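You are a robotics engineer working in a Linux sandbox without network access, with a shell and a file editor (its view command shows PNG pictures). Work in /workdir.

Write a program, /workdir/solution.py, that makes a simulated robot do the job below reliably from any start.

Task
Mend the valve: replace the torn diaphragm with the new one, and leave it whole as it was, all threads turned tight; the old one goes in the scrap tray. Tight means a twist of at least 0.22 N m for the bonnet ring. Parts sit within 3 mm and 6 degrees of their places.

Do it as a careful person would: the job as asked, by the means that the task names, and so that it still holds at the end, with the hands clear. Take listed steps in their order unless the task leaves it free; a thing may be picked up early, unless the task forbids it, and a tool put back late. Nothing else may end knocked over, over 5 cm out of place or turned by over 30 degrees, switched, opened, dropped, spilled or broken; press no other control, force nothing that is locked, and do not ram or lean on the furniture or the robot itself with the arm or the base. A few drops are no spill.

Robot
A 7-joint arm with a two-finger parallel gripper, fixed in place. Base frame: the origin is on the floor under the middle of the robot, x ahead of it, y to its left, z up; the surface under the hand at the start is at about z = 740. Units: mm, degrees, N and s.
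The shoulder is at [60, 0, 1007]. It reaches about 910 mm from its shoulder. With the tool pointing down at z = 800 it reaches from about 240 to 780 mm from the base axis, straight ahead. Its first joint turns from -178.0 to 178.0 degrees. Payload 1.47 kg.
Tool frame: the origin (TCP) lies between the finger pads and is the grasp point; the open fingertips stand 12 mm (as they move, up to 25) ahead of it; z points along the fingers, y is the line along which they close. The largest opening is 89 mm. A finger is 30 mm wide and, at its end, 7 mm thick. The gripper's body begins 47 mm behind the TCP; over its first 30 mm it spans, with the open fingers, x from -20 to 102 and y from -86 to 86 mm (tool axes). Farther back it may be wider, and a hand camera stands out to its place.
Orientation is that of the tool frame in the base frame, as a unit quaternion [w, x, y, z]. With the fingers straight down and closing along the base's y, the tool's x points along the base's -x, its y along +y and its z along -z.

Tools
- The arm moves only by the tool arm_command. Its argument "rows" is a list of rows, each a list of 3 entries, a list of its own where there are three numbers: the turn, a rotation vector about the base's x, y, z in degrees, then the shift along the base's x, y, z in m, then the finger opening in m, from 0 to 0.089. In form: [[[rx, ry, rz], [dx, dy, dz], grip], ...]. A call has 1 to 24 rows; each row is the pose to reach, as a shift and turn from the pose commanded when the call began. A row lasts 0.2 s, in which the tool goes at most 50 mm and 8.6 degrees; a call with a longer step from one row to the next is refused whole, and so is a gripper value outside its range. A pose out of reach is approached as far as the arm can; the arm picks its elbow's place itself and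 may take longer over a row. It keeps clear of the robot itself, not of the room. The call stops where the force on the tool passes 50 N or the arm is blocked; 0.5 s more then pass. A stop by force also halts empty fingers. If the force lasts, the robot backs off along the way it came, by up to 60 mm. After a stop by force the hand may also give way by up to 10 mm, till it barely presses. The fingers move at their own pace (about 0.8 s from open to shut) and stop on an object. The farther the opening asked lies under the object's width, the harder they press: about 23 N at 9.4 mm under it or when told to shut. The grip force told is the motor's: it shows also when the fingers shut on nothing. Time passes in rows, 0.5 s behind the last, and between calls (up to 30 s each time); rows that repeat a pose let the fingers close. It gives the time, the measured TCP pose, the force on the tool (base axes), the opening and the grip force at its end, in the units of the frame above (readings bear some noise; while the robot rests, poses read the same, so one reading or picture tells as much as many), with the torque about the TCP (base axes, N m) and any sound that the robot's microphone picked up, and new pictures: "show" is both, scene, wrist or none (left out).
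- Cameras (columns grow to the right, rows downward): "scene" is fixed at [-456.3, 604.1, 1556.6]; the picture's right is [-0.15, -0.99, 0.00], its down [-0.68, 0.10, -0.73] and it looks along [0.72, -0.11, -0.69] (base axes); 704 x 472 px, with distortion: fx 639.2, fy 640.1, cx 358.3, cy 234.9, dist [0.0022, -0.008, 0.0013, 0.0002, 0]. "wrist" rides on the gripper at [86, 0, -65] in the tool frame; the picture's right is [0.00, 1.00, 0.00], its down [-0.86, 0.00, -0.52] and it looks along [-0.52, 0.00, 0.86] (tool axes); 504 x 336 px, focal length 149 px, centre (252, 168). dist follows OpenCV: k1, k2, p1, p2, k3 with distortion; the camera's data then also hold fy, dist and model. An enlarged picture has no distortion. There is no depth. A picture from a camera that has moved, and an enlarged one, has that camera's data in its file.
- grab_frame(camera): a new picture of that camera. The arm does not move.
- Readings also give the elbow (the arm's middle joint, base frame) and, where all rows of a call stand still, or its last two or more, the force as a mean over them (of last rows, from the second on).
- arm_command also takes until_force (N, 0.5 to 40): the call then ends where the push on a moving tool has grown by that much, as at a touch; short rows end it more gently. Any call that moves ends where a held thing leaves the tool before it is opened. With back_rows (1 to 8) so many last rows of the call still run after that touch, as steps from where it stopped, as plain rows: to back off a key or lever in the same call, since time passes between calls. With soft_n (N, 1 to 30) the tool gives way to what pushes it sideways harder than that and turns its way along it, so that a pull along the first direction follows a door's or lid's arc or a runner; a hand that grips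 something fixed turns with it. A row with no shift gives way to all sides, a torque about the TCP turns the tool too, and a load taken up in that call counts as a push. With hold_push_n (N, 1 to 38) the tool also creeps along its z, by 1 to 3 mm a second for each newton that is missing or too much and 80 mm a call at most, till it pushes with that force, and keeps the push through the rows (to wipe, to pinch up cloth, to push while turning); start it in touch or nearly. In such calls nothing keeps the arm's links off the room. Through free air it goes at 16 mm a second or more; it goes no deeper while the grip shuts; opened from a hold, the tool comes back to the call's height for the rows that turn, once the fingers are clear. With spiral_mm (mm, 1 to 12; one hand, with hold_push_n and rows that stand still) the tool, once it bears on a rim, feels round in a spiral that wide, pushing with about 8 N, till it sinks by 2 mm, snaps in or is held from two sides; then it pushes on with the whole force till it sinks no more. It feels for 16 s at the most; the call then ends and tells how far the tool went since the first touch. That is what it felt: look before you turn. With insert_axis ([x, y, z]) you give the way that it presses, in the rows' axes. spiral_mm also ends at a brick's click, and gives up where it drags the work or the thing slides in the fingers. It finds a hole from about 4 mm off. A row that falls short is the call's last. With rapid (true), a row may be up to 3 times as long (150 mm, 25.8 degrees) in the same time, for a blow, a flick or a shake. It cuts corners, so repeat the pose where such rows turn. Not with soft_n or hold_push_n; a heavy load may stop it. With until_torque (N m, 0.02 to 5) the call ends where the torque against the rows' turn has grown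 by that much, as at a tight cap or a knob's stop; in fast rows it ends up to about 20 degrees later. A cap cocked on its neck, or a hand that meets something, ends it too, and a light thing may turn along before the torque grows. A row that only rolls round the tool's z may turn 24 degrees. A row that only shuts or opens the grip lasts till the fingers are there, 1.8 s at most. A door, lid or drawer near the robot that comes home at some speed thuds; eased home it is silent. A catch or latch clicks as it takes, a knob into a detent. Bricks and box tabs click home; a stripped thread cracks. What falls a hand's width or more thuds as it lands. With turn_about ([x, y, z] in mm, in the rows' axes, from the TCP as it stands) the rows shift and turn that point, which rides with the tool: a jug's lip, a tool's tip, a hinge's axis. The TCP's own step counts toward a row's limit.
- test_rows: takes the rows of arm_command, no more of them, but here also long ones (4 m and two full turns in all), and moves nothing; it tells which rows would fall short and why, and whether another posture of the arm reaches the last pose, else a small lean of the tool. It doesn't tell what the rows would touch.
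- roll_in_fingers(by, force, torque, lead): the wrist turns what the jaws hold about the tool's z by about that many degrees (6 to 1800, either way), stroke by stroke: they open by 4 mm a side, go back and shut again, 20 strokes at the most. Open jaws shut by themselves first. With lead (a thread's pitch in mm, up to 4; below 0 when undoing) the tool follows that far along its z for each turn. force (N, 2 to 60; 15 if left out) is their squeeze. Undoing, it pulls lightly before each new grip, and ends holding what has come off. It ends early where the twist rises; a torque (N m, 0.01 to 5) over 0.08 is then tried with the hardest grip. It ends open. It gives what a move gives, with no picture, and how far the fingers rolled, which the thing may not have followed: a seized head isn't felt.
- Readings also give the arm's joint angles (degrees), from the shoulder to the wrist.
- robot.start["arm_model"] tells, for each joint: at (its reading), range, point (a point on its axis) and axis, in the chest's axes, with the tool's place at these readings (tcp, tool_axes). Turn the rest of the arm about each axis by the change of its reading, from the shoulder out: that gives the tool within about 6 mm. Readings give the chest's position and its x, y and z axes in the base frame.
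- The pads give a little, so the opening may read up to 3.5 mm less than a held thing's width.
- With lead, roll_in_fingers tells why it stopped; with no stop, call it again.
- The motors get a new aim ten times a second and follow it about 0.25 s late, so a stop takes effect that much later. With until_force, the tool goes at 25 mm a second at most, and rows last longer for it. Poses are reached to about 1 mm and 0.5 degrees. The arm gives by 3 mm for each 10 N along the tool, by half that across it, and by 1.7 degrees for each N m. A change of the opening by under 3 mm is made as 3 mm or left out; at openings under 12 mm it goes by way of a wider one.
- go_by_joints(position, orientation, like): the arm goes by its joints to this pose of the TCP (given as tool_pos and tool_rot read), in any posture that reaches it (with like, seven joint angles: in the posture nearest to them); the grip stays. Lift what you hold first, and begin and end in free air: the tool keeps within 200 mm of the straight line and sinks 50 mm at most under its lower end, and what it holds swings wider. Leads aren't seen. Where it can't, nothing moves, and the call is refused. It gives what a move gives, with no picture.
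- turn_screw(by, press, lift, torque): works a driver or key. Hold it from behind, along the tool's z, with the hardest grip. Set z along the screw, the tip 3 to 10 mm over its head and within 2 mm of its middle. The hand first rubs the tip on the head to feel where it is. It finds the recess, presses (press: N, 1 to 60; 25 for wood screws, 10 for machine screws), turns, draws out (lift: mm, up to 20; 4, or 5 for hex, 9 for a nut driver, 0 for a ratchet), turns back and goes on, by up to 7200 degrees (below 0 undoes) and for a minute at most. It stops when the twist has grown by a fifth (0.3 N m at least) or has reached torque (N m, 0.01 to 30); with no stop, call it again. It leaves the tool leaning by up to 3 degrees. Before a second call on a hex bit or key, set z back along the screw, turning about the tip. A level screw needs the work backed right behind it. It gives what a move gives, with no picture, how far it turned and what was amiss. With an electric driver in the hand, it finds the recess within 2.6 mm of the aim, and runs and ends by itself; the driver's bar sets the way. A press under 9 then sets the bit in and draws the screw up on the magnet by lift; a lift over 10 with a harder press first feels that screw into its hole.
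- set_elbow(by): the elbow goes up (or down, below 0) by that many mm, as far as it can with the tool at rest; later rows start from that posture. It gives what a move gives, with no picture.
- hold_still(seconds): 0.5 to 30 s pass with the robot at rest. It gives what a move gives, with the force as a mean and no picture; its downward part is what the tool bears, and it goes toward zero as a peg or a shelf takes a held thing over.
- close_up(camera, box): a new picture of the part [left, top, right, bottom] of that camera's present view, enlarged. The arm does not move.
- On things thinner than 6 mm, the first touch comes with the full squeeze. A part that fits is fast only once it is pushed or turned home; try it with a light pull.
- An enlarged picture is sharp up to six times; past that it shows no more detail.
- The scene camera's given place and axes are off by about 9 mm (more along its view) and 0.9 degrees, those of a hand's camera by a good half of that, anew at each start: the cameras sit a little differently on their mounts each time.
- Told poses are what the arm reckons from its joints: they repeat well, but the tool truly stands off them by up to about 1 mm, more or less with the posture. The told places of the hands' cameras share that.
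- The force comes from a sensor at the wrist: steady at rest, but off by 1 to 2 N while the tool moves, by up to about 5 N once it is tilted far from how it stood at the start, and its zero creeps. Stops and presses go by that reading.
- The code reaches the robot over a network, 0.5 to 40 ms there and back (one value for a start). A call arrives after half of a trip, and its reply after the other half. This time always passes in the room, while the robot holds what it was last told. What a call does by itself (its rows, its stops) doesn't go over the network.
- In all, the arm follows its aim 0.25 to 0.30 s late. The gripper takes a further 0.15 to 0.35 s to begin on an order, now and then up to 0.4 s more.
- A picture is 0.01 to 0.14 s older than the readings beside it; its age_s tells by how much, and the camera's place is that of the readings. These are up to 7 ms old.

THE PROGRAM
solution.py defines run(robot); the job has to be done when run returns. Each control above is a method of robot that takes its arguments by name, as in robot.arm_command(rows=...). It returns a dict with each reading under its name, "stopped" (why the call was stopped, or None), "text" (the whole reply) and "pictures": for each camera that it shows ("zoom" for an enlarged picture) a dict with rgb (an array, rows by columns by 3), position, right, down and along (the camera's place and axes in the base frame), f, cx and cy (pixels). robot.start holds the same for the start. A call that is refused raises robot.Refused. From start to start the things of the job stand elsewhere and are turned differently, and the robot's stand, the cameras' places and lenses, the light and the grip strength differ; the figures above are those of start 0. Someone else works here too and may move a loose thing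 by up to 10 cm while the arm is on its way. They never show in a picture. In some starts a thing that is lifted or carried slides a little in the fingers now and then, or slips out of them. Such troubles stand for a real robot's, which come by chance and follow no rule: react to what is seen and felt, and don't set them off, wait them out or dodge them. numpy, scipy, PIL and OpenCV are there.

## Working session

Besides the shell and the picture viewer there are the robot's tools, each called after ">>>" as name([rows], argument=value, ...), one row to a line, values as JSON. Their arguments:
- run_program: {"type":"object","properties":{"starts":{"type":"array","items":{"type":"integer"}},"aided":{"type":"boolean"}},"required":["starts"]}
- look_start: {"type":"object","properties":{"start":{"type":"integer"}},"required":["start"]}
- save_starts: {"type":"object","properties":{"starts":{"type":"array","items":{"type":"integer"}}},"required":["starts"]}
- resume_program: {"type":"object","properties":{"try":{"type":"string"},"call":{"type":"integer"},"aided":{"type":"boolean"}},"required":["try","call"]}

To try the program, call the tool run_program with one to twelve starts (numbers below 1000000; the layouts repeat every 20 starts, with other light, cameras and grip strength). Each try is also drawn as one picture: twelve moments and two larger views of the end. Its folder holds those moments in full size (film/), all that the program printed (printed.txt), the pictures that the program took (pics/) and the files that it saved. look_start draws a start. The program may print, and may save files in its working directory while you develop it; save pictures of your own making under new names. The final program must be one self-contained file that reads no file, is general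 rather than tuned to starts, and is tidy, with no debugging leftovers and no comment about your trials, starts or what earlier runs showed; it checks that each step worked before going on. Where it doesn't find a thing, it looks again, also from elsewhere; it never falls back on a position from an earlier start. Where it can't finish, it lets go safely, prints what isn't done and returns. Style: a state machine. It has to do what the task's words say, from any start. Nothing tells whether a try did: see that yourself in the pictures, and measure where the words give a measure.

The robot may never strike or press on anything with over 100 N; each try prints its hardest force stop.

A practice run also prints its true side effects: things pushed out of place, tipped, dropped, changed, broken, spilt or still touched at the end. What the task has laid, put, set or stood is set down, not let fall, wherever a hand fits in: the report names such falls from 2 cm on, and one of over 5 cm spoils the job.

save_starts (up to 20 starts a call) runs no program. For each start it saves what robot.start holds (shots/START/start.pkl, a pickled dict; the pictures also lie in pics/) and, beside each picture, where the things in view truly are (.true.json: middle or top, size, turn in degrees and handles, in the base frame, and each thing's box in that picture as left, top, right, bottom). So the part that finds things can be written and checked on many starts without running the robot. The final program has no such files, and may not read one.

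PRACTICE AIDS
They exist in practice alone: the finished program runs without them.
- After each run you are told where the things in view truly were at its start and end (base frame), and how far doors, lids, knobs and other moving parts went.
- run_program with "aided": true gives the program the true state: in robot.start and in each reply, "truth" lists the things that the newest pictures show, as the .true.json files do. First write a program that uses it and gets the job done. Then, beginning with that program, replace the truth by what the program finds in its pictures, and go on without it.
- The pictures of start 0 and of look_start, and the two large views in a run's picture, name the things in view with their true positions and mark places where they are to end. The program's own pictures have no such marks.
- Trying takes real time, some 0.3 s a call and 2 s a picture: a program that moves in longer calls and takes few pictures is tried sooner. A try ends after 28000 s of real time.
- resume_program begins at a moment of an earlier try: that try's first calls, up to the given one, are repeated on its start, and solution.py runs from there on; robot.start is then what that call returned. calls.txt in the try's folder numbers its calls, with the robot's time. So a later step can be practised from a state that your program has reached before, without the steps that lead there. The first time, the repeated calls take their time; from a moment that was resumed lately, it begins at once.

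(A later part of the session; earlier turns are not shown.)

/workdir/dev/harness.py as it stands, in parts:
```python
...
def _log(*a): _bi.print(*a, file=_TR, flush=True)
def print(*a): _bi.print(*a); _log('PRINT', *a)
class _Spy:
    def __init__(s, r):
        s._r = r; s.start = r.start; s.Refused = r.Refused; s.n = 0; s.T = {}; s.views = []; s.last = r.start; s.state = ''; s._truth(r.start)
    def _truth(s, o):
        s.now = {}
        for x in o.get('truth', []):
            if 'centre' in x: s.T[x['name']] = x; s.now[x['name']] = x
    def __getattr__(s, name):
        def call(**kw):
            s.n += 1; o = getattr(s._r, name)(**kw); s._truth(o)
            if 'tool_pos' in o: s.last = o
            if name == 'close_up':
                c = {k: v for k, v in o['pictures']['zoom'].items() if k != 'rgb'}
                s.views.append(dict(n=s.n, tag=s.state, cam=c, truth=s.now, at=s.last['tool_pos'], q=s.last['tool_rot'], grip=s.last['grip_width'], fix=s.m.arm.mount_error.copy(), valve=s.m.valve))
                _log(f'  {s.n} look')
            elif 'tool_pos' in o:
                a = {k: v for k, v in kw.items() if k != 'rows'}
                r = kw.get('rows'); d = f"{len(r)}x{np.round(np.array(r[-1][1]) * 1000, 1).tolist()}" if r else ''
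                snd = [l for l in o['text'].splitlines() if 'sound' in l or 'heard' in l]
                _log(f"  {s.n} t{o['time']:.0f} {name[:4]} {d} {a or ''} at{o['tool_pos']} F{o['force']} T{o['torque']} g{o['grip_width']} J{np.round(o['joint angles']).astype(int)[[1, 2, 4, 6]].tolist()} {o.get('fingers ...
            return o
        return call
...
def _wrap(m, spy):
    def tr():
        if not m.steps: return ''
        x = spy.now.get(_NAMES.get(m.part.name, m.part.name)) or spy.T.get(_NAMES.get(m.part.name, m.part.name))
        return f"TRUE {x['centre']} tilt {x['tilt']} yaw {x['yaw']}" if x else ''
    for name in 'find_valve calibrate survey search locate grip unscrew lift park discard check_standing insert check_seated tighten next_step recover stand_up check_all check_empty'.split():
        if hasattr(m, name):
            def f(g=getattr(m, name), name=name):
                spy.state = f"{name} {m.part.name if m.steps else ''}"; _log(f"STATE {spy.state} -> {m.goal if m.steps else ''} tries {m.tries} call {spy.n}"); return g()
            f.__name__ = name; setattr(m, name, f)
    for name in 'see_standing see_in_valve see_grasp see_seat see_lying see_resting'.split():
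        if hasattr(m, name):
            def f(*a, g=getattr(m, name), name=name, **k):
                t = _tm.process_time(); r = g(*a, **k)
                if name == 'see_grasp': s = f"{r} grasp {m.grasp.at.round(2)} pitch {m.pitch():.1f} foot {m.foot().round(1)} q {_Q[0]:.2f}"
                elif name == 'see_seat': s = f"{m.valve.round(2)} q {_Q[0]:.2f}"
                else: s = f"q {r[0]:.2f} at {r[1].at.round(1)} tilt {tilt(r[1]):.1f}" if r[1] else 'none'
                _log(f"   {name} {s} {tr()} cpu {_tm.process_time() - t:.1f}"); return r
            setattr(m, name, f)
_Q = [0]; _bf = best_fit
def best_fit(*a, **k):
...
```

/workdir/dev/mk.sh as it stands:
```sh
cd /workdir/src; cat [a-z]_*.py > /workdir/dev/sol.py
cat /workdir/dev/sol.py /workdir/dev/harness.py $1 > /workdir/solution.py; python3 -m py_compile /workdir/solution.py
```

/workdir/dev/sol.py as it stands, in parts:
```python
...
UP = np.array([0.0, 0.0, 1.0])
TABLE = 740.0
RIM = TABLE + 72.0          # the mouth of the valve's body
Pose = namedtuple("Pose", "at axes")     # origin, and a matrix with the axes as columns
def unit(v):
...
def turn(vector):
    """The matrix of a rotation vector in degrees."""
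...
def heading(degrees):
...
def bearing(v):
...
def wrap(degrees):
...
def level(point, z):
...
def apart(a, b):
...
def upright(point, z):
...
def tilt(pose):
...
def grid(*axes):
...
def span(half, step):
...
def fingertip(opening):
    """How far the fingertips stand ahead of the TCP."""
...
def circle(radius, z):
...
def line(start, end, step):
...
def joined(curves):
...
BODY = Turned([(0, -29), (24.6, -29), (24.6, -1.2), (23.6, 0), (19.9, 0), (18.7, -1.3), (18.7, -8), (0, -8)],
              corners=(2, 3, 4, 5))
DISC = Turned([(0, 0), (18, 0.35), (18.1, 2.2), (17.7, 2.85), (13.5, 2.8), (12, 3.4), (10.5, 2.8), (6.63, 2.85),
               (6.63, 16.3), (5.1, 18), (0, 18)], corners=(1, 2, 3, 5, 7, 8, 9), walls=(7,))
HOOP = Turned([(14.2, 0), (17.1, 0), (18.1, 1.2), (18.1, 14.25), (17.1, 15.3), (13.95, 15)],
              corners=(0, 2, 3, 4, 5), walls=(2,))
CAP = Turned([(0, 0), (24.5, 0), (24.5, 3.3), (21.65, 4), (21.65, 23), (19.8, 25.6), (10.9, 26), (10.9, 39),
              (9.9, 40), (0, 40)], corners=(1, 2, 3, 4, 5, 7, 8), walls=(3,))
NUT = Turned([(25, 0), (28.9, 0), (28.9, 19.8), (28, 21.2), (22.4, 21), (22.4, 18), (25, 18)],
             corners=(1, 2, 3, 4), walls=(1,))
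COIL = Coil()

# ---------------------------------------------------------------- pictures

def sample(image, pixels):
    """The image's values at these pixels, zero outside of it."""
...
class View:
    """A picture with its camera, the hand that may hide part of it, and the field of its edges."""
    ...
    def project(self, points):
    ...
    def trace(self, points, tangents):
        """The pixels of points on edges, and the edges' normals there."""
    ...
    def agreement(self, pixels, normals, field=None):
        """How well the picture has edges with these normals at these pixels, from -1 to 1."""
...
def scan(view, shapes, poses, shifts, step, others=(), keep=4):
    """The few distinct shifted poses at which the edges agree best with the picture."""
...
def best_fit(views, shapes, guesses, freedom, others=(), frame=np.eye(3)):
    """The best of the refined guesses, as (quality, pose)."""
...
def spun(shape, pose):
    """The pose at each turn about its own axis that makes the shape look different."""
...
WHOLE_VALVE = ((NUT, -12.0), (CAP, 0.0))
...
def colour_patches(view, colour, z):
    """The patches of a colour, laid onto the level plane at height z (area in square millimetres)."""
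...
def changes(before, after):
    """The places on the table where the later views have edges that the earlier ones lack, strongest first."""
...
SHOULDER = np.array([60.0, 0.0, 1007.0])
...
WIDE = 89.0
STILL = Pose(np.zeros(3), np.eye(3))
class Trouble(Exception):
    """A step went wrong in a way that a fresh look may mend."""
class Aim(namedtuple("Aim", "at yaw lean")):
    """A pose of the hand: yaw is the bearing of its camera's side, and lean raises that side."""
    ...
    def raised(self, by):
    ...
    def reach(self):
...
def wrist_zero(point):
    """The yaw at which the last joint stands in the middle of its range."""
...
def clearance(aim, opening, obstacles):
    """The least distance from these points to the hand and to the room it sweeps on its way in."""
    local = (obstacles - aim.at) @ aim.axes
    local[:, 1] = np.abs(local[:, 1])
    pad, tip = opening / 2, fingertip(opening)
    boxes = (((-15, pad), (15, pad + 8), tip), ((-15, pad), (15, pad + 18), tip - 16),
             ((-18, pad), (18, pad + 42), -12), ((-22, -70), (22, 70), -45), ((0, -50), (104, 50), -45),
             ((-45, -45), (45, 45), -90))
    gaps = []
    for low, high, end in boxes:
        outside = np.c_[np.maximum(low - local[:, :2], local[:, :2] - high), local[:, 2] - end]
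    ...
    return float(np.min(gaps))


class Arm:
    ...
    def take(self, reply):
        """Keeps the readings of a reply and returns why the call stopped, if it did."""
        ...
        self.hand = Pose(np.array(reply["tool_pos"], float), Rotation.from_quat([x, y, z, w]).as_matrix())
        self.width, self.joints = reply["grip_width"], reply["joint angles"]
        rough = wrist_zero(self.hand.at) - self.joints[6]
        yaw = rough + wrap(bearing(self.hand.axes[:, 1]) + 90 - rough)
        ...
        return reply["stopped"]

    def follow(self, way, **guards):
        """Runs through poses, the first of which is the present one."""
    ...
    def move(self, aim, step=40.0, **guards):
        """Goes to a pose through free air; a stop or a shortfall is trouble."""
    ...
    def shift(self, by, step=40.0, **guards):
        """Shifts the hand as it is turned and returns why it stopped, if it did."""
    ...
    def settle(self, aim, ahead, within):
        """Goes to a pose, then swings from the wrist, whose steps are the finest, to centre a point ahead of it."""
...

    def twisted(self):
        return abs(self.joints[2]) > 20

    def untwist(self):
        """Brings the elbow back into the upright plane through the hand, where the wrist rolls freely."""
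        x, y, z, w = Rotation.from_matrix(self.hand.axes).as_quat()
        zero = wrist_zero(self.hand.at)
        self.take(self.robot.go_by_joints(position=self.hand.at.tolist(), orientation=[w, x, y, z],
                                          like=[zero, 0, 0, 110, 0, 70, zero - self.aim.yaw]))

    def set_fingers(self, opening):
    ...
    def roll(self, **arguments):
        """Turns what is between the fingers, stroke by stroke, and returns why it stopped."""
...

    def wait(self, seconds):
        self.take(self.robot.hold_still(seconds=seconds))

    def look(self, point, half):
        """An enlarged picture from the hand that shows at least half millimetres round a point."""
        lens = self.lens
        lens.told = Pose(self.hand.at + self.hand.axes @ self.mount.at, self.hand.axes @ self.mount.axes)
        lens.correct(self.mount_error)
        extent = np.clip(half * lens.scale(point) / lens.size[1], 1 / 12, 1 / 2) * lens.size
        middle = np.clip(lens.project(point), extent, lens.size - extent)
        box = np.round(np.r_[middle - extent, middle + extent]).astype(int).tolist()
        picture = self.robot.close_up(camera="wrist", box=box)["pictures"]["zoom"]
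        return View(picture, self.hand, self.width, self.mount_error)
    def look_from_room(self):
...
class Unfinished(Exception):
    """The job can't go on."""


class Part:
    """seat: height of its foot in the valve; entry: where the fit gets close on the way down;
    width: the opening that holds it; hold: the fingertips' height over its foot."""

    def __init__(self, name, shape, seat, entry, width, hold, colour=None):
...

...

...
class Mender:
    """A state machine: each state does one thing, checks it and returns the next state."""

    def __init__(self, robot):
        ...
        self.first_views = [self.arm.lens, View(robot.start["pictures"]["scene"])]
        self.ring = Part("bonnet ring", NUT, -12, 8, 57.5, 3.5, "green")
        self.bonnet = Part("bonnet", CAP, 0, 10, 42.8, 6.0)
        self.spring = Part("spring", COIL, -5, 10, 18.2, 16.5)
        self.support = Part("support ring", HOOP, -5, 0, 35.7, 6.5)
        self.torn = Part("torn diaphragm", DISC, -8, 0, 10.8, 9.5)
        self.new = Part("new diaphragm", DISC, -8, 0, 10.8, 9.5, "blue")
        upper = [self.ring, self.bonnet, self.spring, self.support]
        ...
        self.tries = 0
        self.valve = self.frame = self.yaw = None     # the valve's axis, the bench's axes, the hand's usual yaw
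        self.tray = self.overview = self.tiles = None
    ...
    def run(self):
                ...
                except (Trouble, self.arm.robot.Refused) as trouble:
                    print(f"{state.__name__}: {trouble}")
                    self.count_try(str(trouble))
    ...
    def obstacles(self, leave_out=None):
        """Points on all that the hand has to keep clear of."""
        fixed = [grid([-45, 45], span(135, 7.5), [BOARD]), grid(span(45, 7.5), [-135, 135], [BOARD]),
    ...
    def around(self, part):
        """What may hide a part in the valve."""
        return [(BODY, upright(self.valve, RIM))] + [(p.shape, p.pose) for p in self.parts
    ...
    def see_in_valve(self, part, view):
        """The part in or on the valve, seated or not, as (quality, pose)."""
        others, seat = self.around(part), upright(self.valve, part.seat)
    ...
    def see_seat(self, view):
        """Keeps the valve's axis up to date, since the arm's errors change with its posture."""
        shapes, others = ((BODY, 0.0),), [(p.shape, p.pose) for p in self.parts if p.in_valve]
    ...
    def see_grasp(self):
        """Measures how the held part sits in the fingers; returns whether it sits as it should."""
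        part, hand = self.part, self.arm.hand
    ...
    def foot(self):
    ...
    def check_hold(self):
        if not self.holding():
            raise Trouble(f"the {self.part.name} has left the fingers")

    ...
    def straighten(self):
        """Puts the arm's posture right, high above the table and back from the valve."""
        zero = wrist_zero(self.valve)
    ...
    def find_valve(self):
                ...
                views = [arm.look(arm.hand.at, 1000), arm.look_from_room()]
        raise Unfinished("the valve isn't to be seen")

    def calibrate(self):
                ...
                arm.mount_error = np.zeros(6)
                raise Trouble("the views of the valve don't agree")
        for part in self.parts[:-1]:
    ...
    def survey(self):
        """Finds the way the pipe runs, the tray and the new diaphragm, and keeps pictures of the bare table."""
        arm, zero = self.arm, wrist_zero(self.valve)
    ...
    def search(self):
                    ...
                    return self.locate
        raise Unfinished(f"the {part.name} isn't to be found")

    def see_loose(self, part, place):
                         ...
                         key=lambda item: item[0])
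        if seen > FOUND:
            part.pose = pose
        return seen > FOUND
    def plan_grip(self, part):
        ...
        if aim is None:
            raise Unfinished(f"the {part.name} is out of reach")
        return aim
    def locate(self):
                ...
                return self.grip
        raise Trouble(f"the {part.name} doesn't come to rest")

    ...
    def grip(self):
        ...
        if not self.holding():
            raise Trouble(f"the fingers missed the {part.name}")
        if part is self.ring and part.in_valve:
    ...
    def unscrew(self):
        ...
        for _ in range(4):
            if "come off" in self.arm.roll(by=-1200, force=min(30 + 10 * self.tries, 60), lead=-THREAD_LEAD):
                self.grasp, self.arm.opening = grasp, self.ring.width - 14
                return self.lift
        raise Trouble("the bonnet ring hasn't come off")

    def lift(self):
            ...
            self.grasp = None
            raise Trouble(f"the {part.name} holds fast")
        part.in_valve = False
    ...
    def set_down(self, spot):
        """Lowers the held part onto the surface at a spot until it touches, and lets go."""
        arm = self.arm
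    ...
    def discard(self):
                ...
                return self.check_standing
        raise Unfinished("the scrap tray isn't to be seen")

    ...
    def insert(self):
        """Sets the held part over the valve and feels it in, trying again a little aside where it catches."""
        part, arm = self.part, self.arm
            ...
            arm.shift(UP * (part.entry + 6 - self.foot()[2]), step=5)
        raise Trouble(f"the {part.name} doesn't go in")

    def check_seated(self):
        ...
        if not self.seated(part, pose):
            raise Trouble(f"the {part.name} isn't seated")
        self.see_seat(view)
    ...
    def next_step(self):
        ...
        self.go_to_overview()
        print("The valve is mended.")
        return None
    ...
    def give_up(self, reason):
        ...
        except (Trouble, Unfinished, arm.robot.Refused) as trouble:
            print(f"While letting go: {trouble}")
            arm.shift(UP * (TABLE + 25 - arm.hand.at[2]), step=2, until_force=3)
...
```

```bash
cd /workdir && cp -r src dev/src_018 && python3 - <<'E'
import re
p='src/c_arm.py'; s=open(p).read()
s=s.replace('((0, -50), (104, 50), -45)','((0, -26), (104, 26), -45)')
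s=s.replace('''        self.width, self.joints = reply["grip_width"], reply["joint angles"]
''','''        self.width, self.joints, self.torque = reply["grip_width"], reply["joint angles"], reply["torque"]
''')
s=s.replace('''        x, y, z, w = Rotation.from_matrix(self.hand.axes).as_quat()
        zero = wrist_zero(self.hand.at)
''','''        x, y, z, w = Rotation.from_matrix(self.hand.axes).as_quat().tolist()
        zero = float(wrist_zero(self.hand.at))
''').replace('zero - self.aim.yaw]))','float(zero - self.aim.yaw)]))')
s=s.replace('''    def wait(self, seconds):
        self.take(self.robot.hold_still(seconds=seconds))
''','''    def wait(self, seconds):
        self.take(self.robot.hold_still(seconds=seconds))

    def wring(self, degrees):
        """Turns clockwise and returns the twist against that, as a mean since a tight thread chatters."""
        self.follow([STILL] + [Pose(np.zeros(3), turn(-degrees * UP))] * 2)
        twists = []
        for _ in range(8):
            self.wait(0.5)
            twists.append(self.torque[2])
        return float(np.mean(twists))
''')
s=s.replace('def twisted(self)','def swivelled(self)').replace('def untwist(self)','def unswivel(self)')
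open(p,'w').write(s)
E
cat > src/d_job.py <<'E'


# ---------------------------------------------------------------- the job

HIGH = 1060.0               # the hand clears everything on the table from here
BOARD = TABLE + 12.0
TRAY_FLOOR = TABLE + 4.0
LEAFLETS = 122.0            # how far behind the valve's axis the leaflets begin
SLACK = 18.0                # how much wider than a part the fingers open round it
STEEPEST = 70.0             # the most that the hand can lean just over the table
THREAD_LEAD = 3.8
TWIST_WANTED = 0.33         # N m, with a margin over the 0.22 that count as tight
TWIST_ENOUGH = 0.25         # where the fingers slip before that
FOUND = 0.33                # the least quality of a fit that counts as having seen the part

Grip = namedtuple("Grip", "aim width")


class Unfinished(Exception):
    """The job can't go on."""


class Part:
    """seat: height of its foot in the valve; entry: where the fit gets close on the way down;
    width, hold: the opening that holds it upright, and the fingertips' height over its foot;
    tilts: how it can lie when tipped; waist: the height and width at which it is taken then."""

    def __init__(self, name, shape, seat, entry, width, hold, tilts, waist=None, colour=None):
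        self.name, self.shape, self.colour = name, shape, colour
        self.seat, self.entry, self.width, self.hold = RIM + seat, RIM + entry, width, hold
        self.tilts, self.waist = tilts, waist or (12.0, width)
        self.radius, self.height = shape.outline.max(0)
        self.shapes = ((shape, 0.0),)
        self.spin = 30.0 if len(shape.phases) > 1 else 0.01
        self.pose = None
        self.in_valve = False
        self.turned = 0.0       # about the vertical, since it left the valve

    def middle(self):
        return self.pose.at + self.pose.axes[:, 2] * self.height / 2

    def tipped(self):
        return tilt(self.pose) > 30

    def skin(self):
        points = joined([circle(r, z) for r, z in self.shape.outline if r > 0])[0][::3]
        return points @ self.pose.axes.T + self.pose.at

    def rise(self, axes):
        """How high the middle of its foot is when it touches a level surface, turned so."""
        up = np.clip(axes[2, 2], -1, 1)
        return float((self.shape.outline @ [np.sqrt(1 - up * up), -up]).max())

    def lying(self, point):
        """The poses in which it can lie tipped on a level surface, over this point of it."""
        poses = []
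        for angle in self.tilts:
            for side in range(0, 360 if angle < 180 else 1, 15):
                axes = turn(angle * heading(side))
                at = level(point - axes[:, 2] * self.height / 2, point[2] + self.rise(axes))
                poses += spun(self.shape, Pose(at, axes))[::3]
        return poses


class Mender:
    """A state machine: each state does one thing, checks it and returns the next state."""

    def __init__(self, robot):
        self.arm = Arm(robot)
        self.first_views = [self.arm.lens, View(robot.start["pictures"]["scene"])]
        self.ring = Part("bonnet ring", NUT, -12, 8, 57.5, 3.5, (90, 180), colour="green")
        self.bonnet = Part("bonnet", CAP, 0, 10, 42.8, 6.0, (98, 124, 180))
        self.spring = Part("spring", COIL, -5, 10, 18.2, 16.5, (90,))
        self.support = Part("support ring", HOOP, -5, 0, 35.7, 6.5, (90,))
        self.torn = Part("torn diaphragm", DISC, -8, 0, 10.8, 9.5, (130, 180), (1.5, 33.0))
        self.new = Part("new diaphragm", DISC, -8, 0, 10.8, 9.5, (130, 180), (1.5, 33.0), "blue")
        upper = [self.ring, self.bonnet, self.spring, self.support]
        self.parts = upper + [self.torn, self.new]
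        scrap = [(self.torn, "tray")]       # comes again at the end, to make sure that it still lies there
        self.steps = ([(part, "table") for part in upper] + scrap
                      + [(part, "valve") for part in [self.new] + upper[::-1]] + scrap)
        self.tries = 0
        self.valve = self.frame = self.yaw = None     # the valve's axis, the bench's axes, the hand's usual yaw
        self.tray = self.overview = self.tiles = None
        self.plan = self.grasp = None                 # the planned grip; the held part's pose in the hand
        self.taken = []                               # spots on the table that proved not to be free

    @property
    def part(self):
        return self.steps[0][0]

    @property
    def goal(self):
        return self.steps[0][1]

    def run(self):
        state = self.find_valve
        try:
            while state:
                try:
                    state = state()
                except (Trouble, self.arm.robot.Refused) as trouble:
                    print(f"{state.__name__}: {trouble}")
                    self.count_try(trouble)
                    state = self.recover
        except Unfinished as reason:
            self.give_up(reason)

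    def count_try(self, reason):
        self.tries += 1
        if self.tries > 12:
            raise Unfinished(reason)

    # ------------------------------------------------------------ the bench

    def on_bench(self, away, left, z):
        return level(self.valve + self.frame @ [away, left, 0], z)

    def drawn_back(self, point, limit):
        """The point, brought forward so that it lies no more than limit behind the valve."""
        return point - self.frame[:, 0] * max(0, (point - self.valve) @ self.frame[:, 0] - limit)

    def in_front(self, point):
        away, left, _ = (point - self.valve) @ self.frame
        return -260 < away < LEAFLETS + 15 and abs(left) < 520

    def in_tray(self, point, margin):
        return (self.tray is not None and
                cv2.pointPolygonTest(self.tray.points, (float(point[0]), float(point[1])), True) > margin)

    def surface(self, point):
        away, left, _ = (point - self.valve) @ self.frame
        if abs(away) < 45 and abs(left) < 135:
            return BOARD
        return TRAY_FLOOR if self.in_tray(point, 0) else TABLE

    def obstacles(self, leave_out):
        """Points on all that the hand has to keep clear of."""
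        fixed = [grid([-45, 45], span(135, 7.5), [BOARD]), grid(span(45, 7.5), [-135, 135], [BOARD]),
                 grid([-18, 0, 18], span(135, 7.5), [TABLE + 52]), circle(25, RIM)[0],
                 grid([-18, 0, 18], [-95, -78, -60], [RIM + 10]),
                 grid([LEAFLETS], span(440, 15), np.arange(1005, TABLE + 45, -30)),
                 grid(LEAFLETS + np.arange(0, 200, 30), span(440, 30), [1005])]
        points = [np.vstack(fixed) @ self.frame.T + level(self.valve, 0)]
        if self.tray is not None:
            rim = cv2.boxPoints(cv2.minAreaRect(self.tray.points))
            points += [line(level(a, TABLE + 20), level(b, TABLE + 20), 7)[0] for a, b in zip(rim, np.roll(rim, 1, 0))]
        return np.vstack(points + [p.skin() for p in self.parts if p.pose is not None and p is not leave_out])

    def around(self, part):
        """What may hide a part in the valve."""
        return [(BODY, upright(self.valve, RIM))] + [(p.shape, p.pose) for p in self.parts
                                                     if p.in_valve and p is not part]

    # ------------------------------------------------------------ ways and poses of the hand

    def travel_height(self):
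        top = max([RIM + 16] + [p.pose.at[2] + p.height for p in self.parts if p.in_valve])
        return top + 10 + max(26.0, self.grasp.at[2] + 4 if self.grasp else 0)

    def travel(self, aim):
        """Up, across above everything near the valve, and down; wide turns are made clear of the leaflets."""
        arm, height = self.arm, self.travel_height()
        if apart(arm.aim.at, aim.at) > 8 or abs(arm.aim.yaw - aim.yaw) > 10:
            start, end = (Aim(level(a.at, max(height, a.at[2])), a.yaw, min(a.lean, 0.0)) for a in (arm.aim, aim))
            way = [start, end]
            if abs(start.yaw - end.yaw) > 25:
                way[1:1] = [Aim(self.drawn_back(a.at, -5), a.yaw, 0.0) for a in way]
            for stop in way:
                self.approach(stop)
        self.approach(aim)

    def approach(self, aim):
        now = self.arm.aim
        if np.linalg.norm(now.at - aim.at) > 2 or np.hypot(now.yaw - aim.yaw, now.lean - aim.lean) > 1:
            self.arm.move(aim, step=28)

    def usual_yaw(self, point):
        return min(self.yaw, wrist_zero(point) + 158)

    def hover(self, point):
        """Goes over a point of the table, or as near to it as the leaflets and the arm's reach allow."""
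        at = level(self.drawn_back(point, 30), self.travel_height())
        at -= heading(wrist_zero(at)) * (apart(at, SHOULDER) - np.clip(apart(at, SHOULDER), 240, 680))
        self.travel(Aim(at, self.usual_yaw(at), 0.0))

    def go_to_overview(self, away=20, left=0, swing=0):
        self.arm.opening = WIDE
        at = self.on_bench(away, left, 1000)
        self.travel(Aim(at, min(bearing(self.frame[:, 0]) + 170 - swing, wrist_zero(at) + 158), 0.0))

    def straighten(self):
        """Puts the arm's posture right, high above the table and back from the valve."""
        zero = wrist_zero(self.valve)
        aim = Aim(level(SHOULDER + min(apart(self.valve, SHOULDER) - 60, 450) * heading(zero), HIGH), zero + 140, 0.0)
        (self.arm.move if self.frame is None else self.travel)(aim)
        self.arm.unswivel()

    def plan_grip(self):
        """Of the ways to take the part, the one in reach that is clearest and most like the usual one."""
        part, (at, axes) = self.part, self.part.pose
        zero, height, obstacles = wrist_zero(at), self.travel_height(), self.obstacles(part)
        yaws, leans = [self.usual_yaw(at)] + list(zero + span(160, 10)), (0.0, -5.0, -10.0, -15.0, -20.0)
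        tip, width, aside, best_lean = at + axes[:, 2] * part.hold, part.width, 0.0, 0.0
        if part.tipped():
            tip, width, aside, best_lean = at + axes[:, 2] * part.waist[0], part.waist[1], 8.0, -20.0
            tip = level(tip, max(tip[2] - 8, self.surface(tip) + 2))
            if tilt(part.pose) < 160:
                yaws = [zero + np.clip(wrap(bearing(axes[:, 2]) - zero), -170, 170)]
        elif part.in_valve:
            yaws, leans = yaws[:1], leans[:1]
        rated = []
        for yaw, lean in itertools.product(yaws, leans):
            aim = Aim(tip + aside * heading(yaw) - UP * lean / (5 if part.tipped() else 10), yaw, lean)
            aim = aim._replace(at=aim.at - aim.axes[:, 2] * fingertip(width))
            if max(aim.reach(), aim._replace(at=level(aim.at, height)).reach()) < 714:
                gap = clearance(aim, width + SLACK, obstacles)
                rated.append((abs(yaw - self.yaw) / 30 + abs(lean - best_lean) / 2
                              + 3 * max(0, 4 - gap) + 0.3 * max(0, 12 - gap), aim))
        if not rated:
            raise Unfinished(f"the {part.name} is out of reach")
        return Grip(min(rated, key=lambda item: item[0])[1], width)

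    def pitch(self):
        """The lean of the hand that has the held part upright."""
        axis = self.grasp.axes[:, 2]
        return wrap(np.degrees(np.arctan2(axis[0], -axis[2])) - 90) + 90

    def aim_to_put(self, point, yaw):
        """The hand's pose that has the held part on this point, as upright as it needs to be and can be."""
        aim = Aim(point, yaw, float(np.clip(self.pitch(), -25, 0 if self.goal == "tray" else STEEPEST)))
        return aim._replace(at=point - aim.axes @ self.grasp.at + UP * self.part.rise(aim.axes @ self.grasp.axes))

    def free_spot(self):
        """The nearest plain piece of table with room for the held part and the hand, and the yaw for it."""
        obstacles = self.obstacles(self.part)
        low = obstacles[obstacles[:, 2] < RIM + 12]
        others = [p.middle() for p in self.parts if p.pose is not None and p is not self.part]
        busy = (np.linalg.norm(self.overview.field, axis=2) > 0.5).astype(np.float32)
        patch = np.array([p for p in grid(span(45, 3), span(45, 3), [0]) if np.hypot(p[0], p[1]) < 45])
        rated = []
        for away, left in grid([-155, -125, -95, -50, 0], span(320, 15)):
            spot = self.on_bench(away, left, TABLE)
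            if (self.surface(spot) != TABLE or np.hypot(*(low - spot)[:, :2].T).min() < 48
                    or any(apart(spot, other) < 84 for other in others + self.taken)):
                continue
            clutter = sample(busy, self.overview.project(spot + patch)).mean()
            steep = self.pitch() > 30 and self.goal != "tray"
            best_yaw = wrist_zero(spot) if steep else self.yaw
            for yaw in best_yaw + span(40, 20) if steep else [self.usual_yaw(spot)]:
                aim = self.aim_to_put(spot, yaw)
                if 300 < aim.reach() < 680 and clearance(aim, self.plan.width + SLACK, obstacles) > 8:
                    rated.append((np.hypot(away, left) + 2 * max(0, -95 - away) + 2000 * clutter
                                  + 2 * abs(yaw - best_yaw), spot, yaw))
        if not rated:
            raise Unfinished(f"there is no room on the table for the {self.part.name}")
        return min(rated, key=lambda item: item[0])[1:]

    def held(self):
        """The held part's pose on the bench."""
        hand = self.arm.hand
        return Pose(hand.at + hand.axes @ self.grasp.at, hand.axes @ self.grasp.axes)

    def holding(self):
        return self.grasp is not None and self.plan.width - 4.5 < self.arm.width < self.plan.width + 4

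    def check_hold(self):
        if not self.holding():
            raise Trouble(f"the {self.part.name} has left the fingers")

    # ------------------------------------------------------------ seeing

    def take_tiles(self):
        return [self.arm.look(self.on_bench(-45, left, TABLE), 150) for left in (0, 290, -290)]

    def see_tray(self, view):
        patches = [p for p in colour_patches(view, "red", TABLE + 16) if 9000 < p.area < 20000 and self.in_front(p.at)]
        if patches:
            self.tray = min(patches, key=lambda p: abs(p.area - 13600))
        return bool(patches)

    def see_resting(self, view, near, within, maybe_tipped):
        """The part on the table, the board or in the tray, near a point, as (quality, pose)."""
        part, fits = self.part, [(0.0, None)]
        step, coarse = max(0.9, within / 40), max(1.2, within / 30)
        for z in {self.surface(near + shift) for shift in grid(*[span(within, within / 2)] * 2, [0])}:
            shifts = grid(span(within, step), span(within, step), [0])
            guesses = scan(view, part.shapes, spun(part.shape, upright(near, z)), shifts, step)
            found = [best_fit([view], part.shapes, guesses, [5, 5, 0.01, 0.01, 0.01, part.spin])]
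            if maybe_tipped:
                shifts = grid(span(within, coarse), span(within, coarse), [0])
                guesses = scan(view, part.shapes, part.lying(level(near, z)), shifts, coarse, keep=8)
                seen, pose = best_fit([view], part.shapes, guesses, [5, 5, 0.5, 12, 12, 15])
                found.append((seen - 0.03, pose))
            fits += [(seen - 0.15 * (self.surface(pose.at) != z), pose) for seen, pose in found if pose]
        return max(fits, key=lambda item: item[0])

    def see_in_valve(self, view):
        """The part in or on the valve, seated or not, as (quality, pose)."""
        part = self.part
        others, seat = self.around(part), upright(self.valve, part.seat)
        freedom = [1.5, 1.5, 5, 8, 8, part.spin]
        shifts = grid(span(2.1, 0.7), span(2.1, 0.7), np.arange(-1.0, part.entry - part.seat + 3))
        best = best_fit([view], part.shapes, scan(view, part.shapes, spun(part.shape, seat), shifts, 0.7, others),
                        freedom, others)
        if best[0] < FOUND + 0.1 or not self.seated(best[1]):
            leaning = [pose for angle, side in itertools.product((0, 9, 18), range(0, 360, 45)) if angle or not side
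                       for pose in spun(part.shape, Pose(seat.at, turn(angle * heading(side))))[::2]]
            shifts = grid(span(6, 1.2), span(6, 1.2), np.arange(0, part.entry - part.seat + 9, 1.5))
            guesses = scan(view, part.shapes, leaning, shifts, 1.2, others, keep=8)
            best = max(best, best_fit([view], part.shapes, guesses, freedom, others), key=lambda item: item[0])
        return best

    def seated(self, pose):
        return abs(pose.at[2] - self.part.seat) < 2.2 and tilt(pose) < 3.5 and apart(pose.at, self.valve) < 3

    def see_seat(self, view):
        """Keeps the valve's axis up to date, since the arm's errors change with its posture."""
        shapes, others = ((BODY, 0.0),), [(p.shape, p.pose) for p in self.parts if p.in_valve]
        guesses = scan(view, shapes, [upright(self.valve, RIM)], grid(span(2, 0.4), span(2, 0.4), [0]), 0.4, others)
        seen, pose = best_fit([view], shapes, guesses, [2, 2, 0.01, 0.01, 0.01, 0.01], others)
        if seen > FOUND and not self.bonnet.in_valve:
            self.valve = self.valve + 0.5 * (pose.at - self.valve)

    def see_grasp(self):
        """Measures how the held part sits in the fingers; returns whether it sits as it should."""
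        part, hand, believed = self.part, self.arm.hand, self.held()
        squash = hand.axes @ np.diag([1, 0.842 if part.shape is DISC else 1, 1]) @ hand.axes.T
        middle = believed.at + believed.axes[:, 2] * part.height / 2
        view = self.arm.look(middle, max(35, part.radius + 14))
        others = self.around(part)[1:]
        poses = []
        for pitch in (0, -10, 10, -20, 20):
            swing = turn(pitch * hand.axes[:, 1])
            pitched = Pose(middle + swing @ (believed.at - middle), swing @ believed.axes)
            poses += [Pose(at, squash @ axes) for at, axes in spun(part.shape, pitched)]
        shifts = grid(span(9, 0.75), span(0.8, 0.75), span(9, 1.0)) @ hand.axes.T
        guesses = scan(view, part.shapes, poses, shifts, 0.75, others, keep=6)
        guesses += scan(view, part.shapes, poses[:len(part.shape.phases)], shifts / 4, 0.3, others, keep=2)
        seen, pose = best_fit([view], part.shapes, guesses, [5, 1, 5, 1, 8, part.spin], others, hand.axes)
        if seen < FOUND - 0.05:
            return False
        pose = Pose(pose.at, np.linalg.solve(squash, pose.axes))
        ray, slid = unit(middle - view.eye), pose.at - believed.at
        pitch = np.degrees(np.linalg.norm(np.cross(pose.axes[:, 2], believed.axes[:, 2])))
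        if pitch < 2 and abs(slid @ ray) < 2.2 and np.linalg.norm(np.cross(slid, ray)) < 1.5:
            # One view tells little along its ray, so a small change counts mostly across it.
            centre = pose.at + pose.axes[:, 2] * part.height / 2
            centre -= (0.75 if part is self.spring else 0.4) * ((centre - middle) @ ray) * ray
            pose = Pose(centre - believed.axes[:, 2] * part.height / 2, believed.axes)
        self.grasp = Pose((pose.at - hand.at) @ hand.axes, hand.axes.T @ pose.axes)
        sunk = self.grasp.at[2] - part.hold - fingertip(part.width)
        return abs(self.grasp.at[0]) < 5 and -2 < sunk < 3 and abs(self.pitch()) < (3 if part is self.ring else 6.5)

    # ------------------------------------------------------------ states: finding out where things are

    def find_valve(self):
        arm, tried = self.arm, []
        if arm.aim.at[2] < HIGH:
            arm.move(arm.aim._replace(at=level(arm.aim.at, HIGH)))
        views = self.first_views
        for side in (30, 70, -10, 110, -50, None):
            patches = [p for view in views for p in colour_patches(view, "green", RIM)
                       if 600 < p.area < 7000 and 300 < apart(p.at, SHOULDER) < 750]
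            for patch in sorted(patches, key=lambda p: abs(np.log(p.area / 3000))):
                if any(apart(patch.at, other) < 25 for other in tried):
                    continue
                tried.append(patch.at)
                zero = wrist_zero(patch.at)
                arm.move(Aim(level(patch.at - 70 * heading(zero), HIGH), zero + 150, 0.0))
                view = arm.look(patch.at, 90)
                shifts = grid(span(70, 1.5), span(70, 1.5), [0])
                guesses = scan(view, WHOLE_VALVE, [upright(patch.at, RIM)], shifts, 1.5)
                seen, pose = best_fit([view], WHOLE_VALVE, guesses, [9, 9, 9, 0.01, 0.01, 0.01])
                if seen > 0.3:
                    self.valve = view.lift(view.project(pose.at), RIM)
                    return self.calibrate
            if side is not None:
                arm.move(Aim(level(SHOULDER + 450 * heading(side), HIGH + 40), side + 150, 0.0))
                views = [arm.look(arm.hand.at, 1000), arm.look_from_room()]
        raise Unfinished("the valve isn't to be seen")

    def calibrate(self):
        arm, views, zero = self.arm, [], wrist_zero(self.valve)
        self.straighten()
        arm.move(Aim(level(self.valve, 1000), zero + 155, 0.0))
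        for height, half, yaws in ((930, 58, (155, 65)), (877, 42, (65, -25, -115, 155))):
            for yaw in yaws:
                arm.move(Aim(level(self.valve, height), zero + yaw, 0.0))
                views.append(arm.look(self.valve + 13 * UP, half))
            arm.mount_error, self.valve, seen = calibrate(views, self.valve)
            if min(seen) < 0.25:
                arm.mount_error = np.zeros(6)
                raise Trouble("the views of the valve don't agree")
        for part in self.parts[:-1]:
            part.pose, part.in_valve = upright(self.valve, part.seat), True
        return self.survey

    def survey(self):
        """Finds the way the pipe runs, the tray and the new diaphragm, and keeps pictures of the bare table."""
        arm, zero = self.arm, wrist_zero(self.valve)
        arm.move(Aim(level(self.valve, 1000), zero + 155, 0.0))
        view = arm.look(level(self.valve, BOARD), 160)
        strip = np.array([p for p in grid(span(48, 2), span(135, 5), [TABLE + 20]) if abs(p[1]) > 35])
        ways = [turn(UP * (zero + swing)) for swing in span(90, 1.0)]
        self.frame = max(ways, key=lambda way: view.agreement(*view.trace(strip @ way.T + level(self.valve, 0),
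                                                                          way[:, 1])).mean())
        self.yaw = min(bearing(self.frame[:, 0]) + 150, zero + 150)
        self.go_to_overview()
        self.tiles = self.take_tiles()
        self.overview = arm.look(arm.hand.at, 1000)
        self.see_tray(self.overview)
        patches = [p for p in colour_patches(self.overview, "blue", TABLE + 3)
                   if 120 < p.area < 1600 and self.in_front(p.at)]
        if patches:
            self.new.pose = upright(max(patches, key=lambda p: p.area).at, TABLE)
        return self.locate

    def search(self):
        """Looks for a part that isn't where it was: in the valve if it was near it, then over the whole table."""
        part, arm = self.part, self.arm
        self.count_try(f"the {part.name} isn't to be found")
        last, least = part.pose, FOUND if part.in_valve else FOUND + 0.12
        part.pose, part.in_valve = None, False
        if last is not None and apart(last.at, self.valve) < 60:
            for yaw in (self.yaw, self.yaw - 70):
                self.travel(Aim(level(self.valve, self.travel_height()), yaw, 0.0))
                seen, pose = self.see_in_valve(arm.look(level(self.valve, part.seat + part.height / 2), 45))
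                if seen > least:
                    part.pose, part.in_valve = pose, True
                    self.plan = self.plan_grip()
                    return self.grip
        for away, left, swing in ((20, 0, 0), (-20, 170, 60), (-20, -170, 30)):
            self.go_to_overview(away, left, swing)
            self.see_tray(arm.look(arm.hand.at, 1000))
            views, places = self.take_tiles(), []
            if part.colour:
                places += [p.at for view in views + [arm.look_from_room()]
                           for p in colour_patches(view, part.colour, TABLE + 6) if 120 < p.area < 4500]
            if left == 0:
                places += changes(self.tiles, views)[:12] + ([last.at] if last else [])
            tried = [p.middle() for p in self.parts if p.pose is not None]
            for place in filter(self.in_front, places):
                if all(apart(place, other) > 22 for other in tried):
                    tried.append(place)
                    self.hover(place)
                    seen, pose = self.see_resting(arm.look(level(place, TABLE + 9), 70), place, 35, True)
                    if seen > FOUND and not self.is_another(pose):
                        part.pose = pose
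                        return self.locate
        raise Unfinished(f"the {part.name} isn't to be found")

    def is_another(self, pose):
        return any(apart(pose.at, p.middle()) < p.radius + 5 for p in self.parts if p.pose and p is not self.part)

    def locate(self):
        """Goes over the part and looks until two looks agree on where it is."""
        part, arm = self.part, self.arm
        if part.pose is None:
            return self.search
        if arm.swivelled():
            self.straighten()
        for count in range(8):
            self.plan = self.plan_grip()
            arm.opening = self.plan.width + SLACK
            close = max(part.skin()[:, 2].max() + 45, TABLE + 75)
            aim = self.plan.aim
            self.travel(aim._replace(at=level(aim.at, close if count or part.in_valve else self.travel_height())))
            if part.in_valve:
                view = arm.look(part.middle(), 40)
                seen, pose = self.see_in_valve(view)
            else:
                view = arm.look(part.middle(), 45 if count else 75)
                seen, pose = self.see_resting(view, part.middle(), 20 if count else 50, part.tipped())
            if seen < FOUND or not (part.in_valve or not self.is_another(pose)):
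                return self.search
            moved, part.pose = apart(pose.at, part.pose.at), pose
            if part.in_valve:
                self.see_seat(view)
            elif self.scrapped():
                return self.next_step
            if part.in_valve or (count and moved < 2):
                self.plan = self.plan_grip()
                return self.grip
        raise Trouble(f"the {part.name} doesn't come to rest")

    def scrapped(self):
        return (self.goal == "tray" and self.see_tray(self.arm.look(self.arm.hand.at, 1000))
                and self.in_tray(self.part.middle(), 18))

    # ------------------------------------------------------------ states: handling

    def grip(self):
        part, arm, aim = self.part, self.arm, self.plan.aim
        arm.opening = self.plan.width + SLACK
        self.travel(aim._replace(at=level(aim.at, arm.aim.at[2])))
        arm.move(aim.raised(3), step=10, until_force=4)
        arm.settle(aim.raised(3), 15, 0.35 if part.in_valve else 0.6)
        arm.shift(UP * (aim.at[2] - arm.hand.at[2]), until_force=4)
        if arm.hand.at[2] > aim.at[2] + 2.5:
            raise Trouble(f"the fingers met something beside the {part.name}")
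        hand = arm.hand
        arm.set_fingers(self.plan.width - 14)
        self.grasp = Pose((part.pose.at - hand.at) @ hand.axes * [1, 0, 1], hand.axes.T @ part.pose.axes)
        if not self.holding():
            self.grasp = None
            raise Trouble(f"the fingers missed the {part.name}")
        if part is self.ring and part.in_valve:
            return self.check_twist if self.goal == "valve" and self.seated(part.pose) else self.unscrew
        return self.lift

    def unscrew(self):
        self.grasp, grasp = None, self.grasp
        for _ in range(4):
            if "come off" in self.arm.roll(by=-1200, force=min(30 + 10 * self.tries, 60), lead=-THREAD_LEAD):
                self.grasp, self.arm.opening = grasp, self.ring.width - 14
                return self.lift
        raise Trouble("the bonnet ring hasn't come off")

    def lift(self):
        part, arm = self.part, self.arm
        stopped = arm.shift(UP * 30, step=10, until_force=min(20 + 5 * self.tries, 38))
        self.check_hold()
        if stopped:
            self.grasp = None
            raise Trouble(f"the {part.name} holds fast")
        part.in_valve = False
        if self.goal == "tray":
            return self.discard
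        return self.park if self.goal == "table" or self.pitch() > 30 else self.insert

    def set_down(self, spot, yaw):
        """Lowers the held part onto the surface at a spot until it touches, and lets go."""
        part, arm = self.part, self.arm
        self.travel(self.aim_to_put(spot + 48 * UP, yaw))
        self.check_hold()
        self.see_grasp()
        self.taken.append(spot)
        arm.move(self.aim_to_put(spot + 6 * UP, yaw), step=5, until_force=3)
        touched = arm.shift(UP * -14, step=1, until_force=2)
        self.check_hold()
        if not touched:
            raise Trouble(f"the {part.name} met no surface")
        self.taken.pop()
        at, axes = self.held()
        self.let_go(upright(at, spot[2]) if tilt(Pose(at, axes)) < 60 else Pose(at, axes))

    def let_go(self, pose):
        part, arm = self.part, self.arm
        part.turned += arm.aim.yaw - self.plan.aim.yaw
        part.pose, self.grasp = pose, None
        arm.set_fingers(self.plan.width + SLACK)
        arm.shift(UP * max(part.skin()[:, 2].max() + 45 - arm.hand.at[2], 30), step=20)
        arm.wait(0.5)

    def park(self):
        """Sets the part on the table; one that was taken lying is swung up onto its foot on the way."""
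        self.set_down(*self.free_spot())
        return self.check_resting

    def discard(self):
        arm = self.arm
        places = [self.on_bench(-20, left, TABLE) for left in (-170, 0, 170, -340)]
        for place in ([self.tray.at] if self.tray else []) + places:
            self.hover(place)
            self.check_hold()
            if self.see_tray(arm.look(arm.hand.at, 1000)):
                self.set_down(level(self.tray.at, TRAY_FLOOR), self.usual_yaw(self.tray.at))
                return self.check_resting
        raise Unfinished("the scrap tray isn't to be seen")

    def check_resting(self):
        part = self.part
        was_tipped = abs(self.arm.aim.lean) > 30 or part.tipped()
        seen, pose = self.see_resting(self.arm.look(part.middle(), 50), part.middle(), 20, was_tipped)
        if seen < FOUND:
            return self.search
        part.pose = pose
        if self.scrapped() or (self.goal == "table" and not part.tipped()):
            return self.next_step
        self.count_try(f"the {part.name} can't be brought to the {self.goal}")
        return self.locate

    def insert(self):
        """Sets the held part over the valve and feels it in, trying again a little aside where it catches."""
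        part, arm, yaw = self.part, self.arm, self.yaw
        if part is self.bonnet:
            yaw = float(np.clip(self.plan.aim.yaw - part.turned, yaw - 100, wrist_zero(self.valve) + 170))
        self.travel(self.aim_to_put(level(self.valve, RIM + 45 if part is self.ring else part.entry + 14), yaw))
        for count in range(9):
            self.check_hold()
            if not self.see_grasp() and self.tries < 6:
                return self.park
            axis = (self.valve + self.bonnet.pose.at) / 2 if part is self.ring else self.valve
            aside = min(0.6 * count, 0.5 + 0.1 * count) * heading(yaw + 180 * count + 45 * (count // 3))
            above = self.aim_to_put(level(axis + aside, part.entry + 1), yaw)
            arm.move(above.raised(1), step=5, until_force=4)
            arm.settle(above, self.grasp.at[2], 0.25)
            lowest = RIM - 2 if part is self.ring else part.seat
            if not arm.shift(UP * -6, step=0.5, until_force=1.5):
                arm.shift(UP * (lowest - 3 - self.held().at[2]), step=0.7, until_force=2)
            self.check_hold()
            if self.held().at[2] < max(part.entry - 5.5, lowest + 2):
                part.in_valve = True
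                if part is self.ring:
                    return self.screw_on
                self.let_go(upright(self.valve, part.seat))
                return self.check_seated
            arm.shift(UP * (part.entry + 6 - self.held().at[2]), step=5)
        raise Trouble(f"the {part.name} doesn't go in")

    def check_seated(self):
        part = self.part
        view = self.arm.look(part.middle(), 40)
        seen, pose = self.see_in_valve(view)
        if seen < FOUND:
            return self.search
        part.pose = pose
        if not self.seated(pose):
            raise Trouble(f"the {part.name} isn't seated")
        self.see_seat(view)
        return self.next_step

    def screw_on(self):
        """Runs the ring down its thread; whether it is home and tight shows when it is taken again."""
        self.grasp, self.ring.pose = None, upright(self.valve, self.ring.seat)
        for _ in range(3):
            if self.arm.roll(by=1200, force=20, lead=THREAD_LEAD, torque=TWIST_WANTED):
                break
        self.let_go(self.ring.pose)
        self.count_try("the bonnet ring doesn't go home and tight")
        return self.locate

    def check_twist(self):
        """Turns the ring on by small steps with the hardest grip, until it bears the twist or the fingers slip."""
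        self.grasp, twists, best = None, [0.0, 0.0], 0.0
        self.arm.set_fingers(0)
        while len(twists) < 28 and best < TWIST_WANTED:
            twists.append(self.arm.wring(1.5))
            best = max(best, np.mean(twists[-3:]))
        if best < (TWIST_WANTED if self.tries < 2 else TWIST_ENOUGH):
            return self.screw_on
        self.let_go(self.ring.pose)
        print(f"The bonnet ring bears a twist of {best:.2f} N m.")
        return self.check_seated

    def next_step(self):
        if len(self.steps) == 1:
            self.go_to_overview()
            print("The valve is mended.")
            return None
        self.steps.pop(0)
        self.tries = 0
        return self.locate

    # ------------------------------------------------------------ states: when things go wrong

    def recover(self):
        part, arm = self.part, self.arm
        if self.frame is None:
            arm.shift(UP * max(0, HIGH - arm.hand.at[2]))
            self.first_views = [arm.look(arm.hand.at, 1000), arm.look_from_room()]
            return self.find_valve
        arm.wait(1.0)
        if self.holding():
            return self.lift
        lost = self.grasp is not None
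        if lost:
            part.pose, self.grasp = self.held(), None
        arm.set_fingers(max(arm.width, self.plan.width + SLACK if self.plan else 0))
        arm.shift(UP * max(0, self.travel_height() - arm.hand.at[2]), step=20)
        return self.search if lost else self.locate

    def give_up(self, reason):
        """Sets down what is held, takes the hand away and tells what is left."""
        arm = self.arm
        try:
            if self.holding():
                arm.shift(UP * 30, step=10)
                self.set_down(*self.free_spot())
        except (Trouble, Unfinished, arm.robot.Refused) as trouble:
            print(f"While letting go: {trouble}")
            arm.shift(UP * (TABLE + 20 - arm.hand.at[2]), step=2, until_force=3)
        arm.set_fingers(arm.width + SLACK)
        arm.shift(UP * max(0, 950 - arm.hand.at[2]))
        left = ", ".join(f"{part.name} to the {goal}" for part, goal in self.steps[:-1] or self.steps)
        print(f"Stopped: {reason}. Not done: {left}.")


def run(robot):
    Mender(robot).run()
E
python3 - <<'E'
p='/workdir/dev/harness.py'; s=open(p).read()
s=s.replace("check_standing insert check_seated tighten next_step","check_resting insert check_seated screw_on check_twist next_step")
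s=s.replace("m.foot().round(1)","m.held().at.round(1)")
s=s.replace("            elif 'tool_pos' in o:\n","            elif 'tool_pos' in o and not spy_quiet[0]:\n")
s=s.replace("class _Spy:","spy_quiet=[0]\nclass _Spy:")
s=s.replace("_Q = [0];","""_wr = Arm.wring
def _wring(self, d):
    spy_quiet[0] = 1; r = _wr(self, d); spy_quiet[0] = 0; _log(f'   wring {r:.2f} g{self.width}'); return r
Arm.wring = _wring
_Q = [0];""")
s=s.replace("g{o['grip_width']} J","g{o['grip_width']}/{o['gripper_force']:.0f} J")
open(p,'w').write(s)
E
sh dev/mk.sh && python3 -m pyflakes dev/sol.py 2>/dev/null | head; awk 'length>120' dev/sol.py | wc -l
```

```text
0
```

```bash
cd /workdir && python3 - <<'E'
p='src/d_job.py'; s=open(p).read()
s=s.replace('''            if seen < FOUND or not (part.in_valve or not self.is_another(pose)):
''','''            if seen < FOUND:
''')
s=s.replace('''                    if seen > FOUND and not self.is_another(pose):
''','''                    if seen > FOUND:
''')
s=s.replace('''    def is_another(self, pose):
        return any(apart(pose.at, p.middle()) < p.radius + 5 for p in self.parts if p.pose and p is not self.part)

''','')
s=s.replace('''            fits += [(seen - 0.15 * (self.surface(pose.at) != z), pose) for seen, pose in found if pose]
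''','''            fits += [(seen - 0.15 * (self.surface(pose.at) != z), pose) for seen, pose in found
                     if pose and all(apart(pose.at, p.middle()) > p.radius + 5 for p in self.other_parts())]
''')
s=s.replace('''    def obstacles(self, leave_out):
''','''    def other_parts(self):
        return [p for p in self.parts if p.pose is not None and p is not self.part]

    def obstacles(self):
''')
s=s.replace("[p.skin() for p in self.parts if p.pose is not None and p is not leave_out]","[p.skin() for p in self.other_parts()]")
s=s.replace("self.obstacles(part)","self.obstacles()").replace("self.obstacles(self.part)","self.obstacles()")
s=s.replace("others = [p.middle() for p in self.parts if p.pose is not None and p is not self.part]","others = [p.middle() for p in self.other_parts()]")
s=s.replace("tried = [p.middle() for p in self.parts if p.pose is not None]","tried = [p.middle() for p in self.other_parts()]")
s=s.replace('''    def around(self, part):
        """What may hide a part in the valve."""
        return [(BODY, upright(self.valve, RIM))] + [(p.shape, p.pose) for p in self.parts
                                                     if p.in_valve and p is not part]
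''','''    def in_the_way(self):
        """What may hide the part in the valve."""
        return [(BODY, upright(self.valve, RIM))] + [(p.shape, p.pose) for p in self.other_parts() if p.in_valve]
''').replace("self.around(part)","self.in_the_way()")
open(p,'w').write(s)
E
sh dev/mk.sh; grep -n "around(" dev/sol.py
```

```text
(no output)
```

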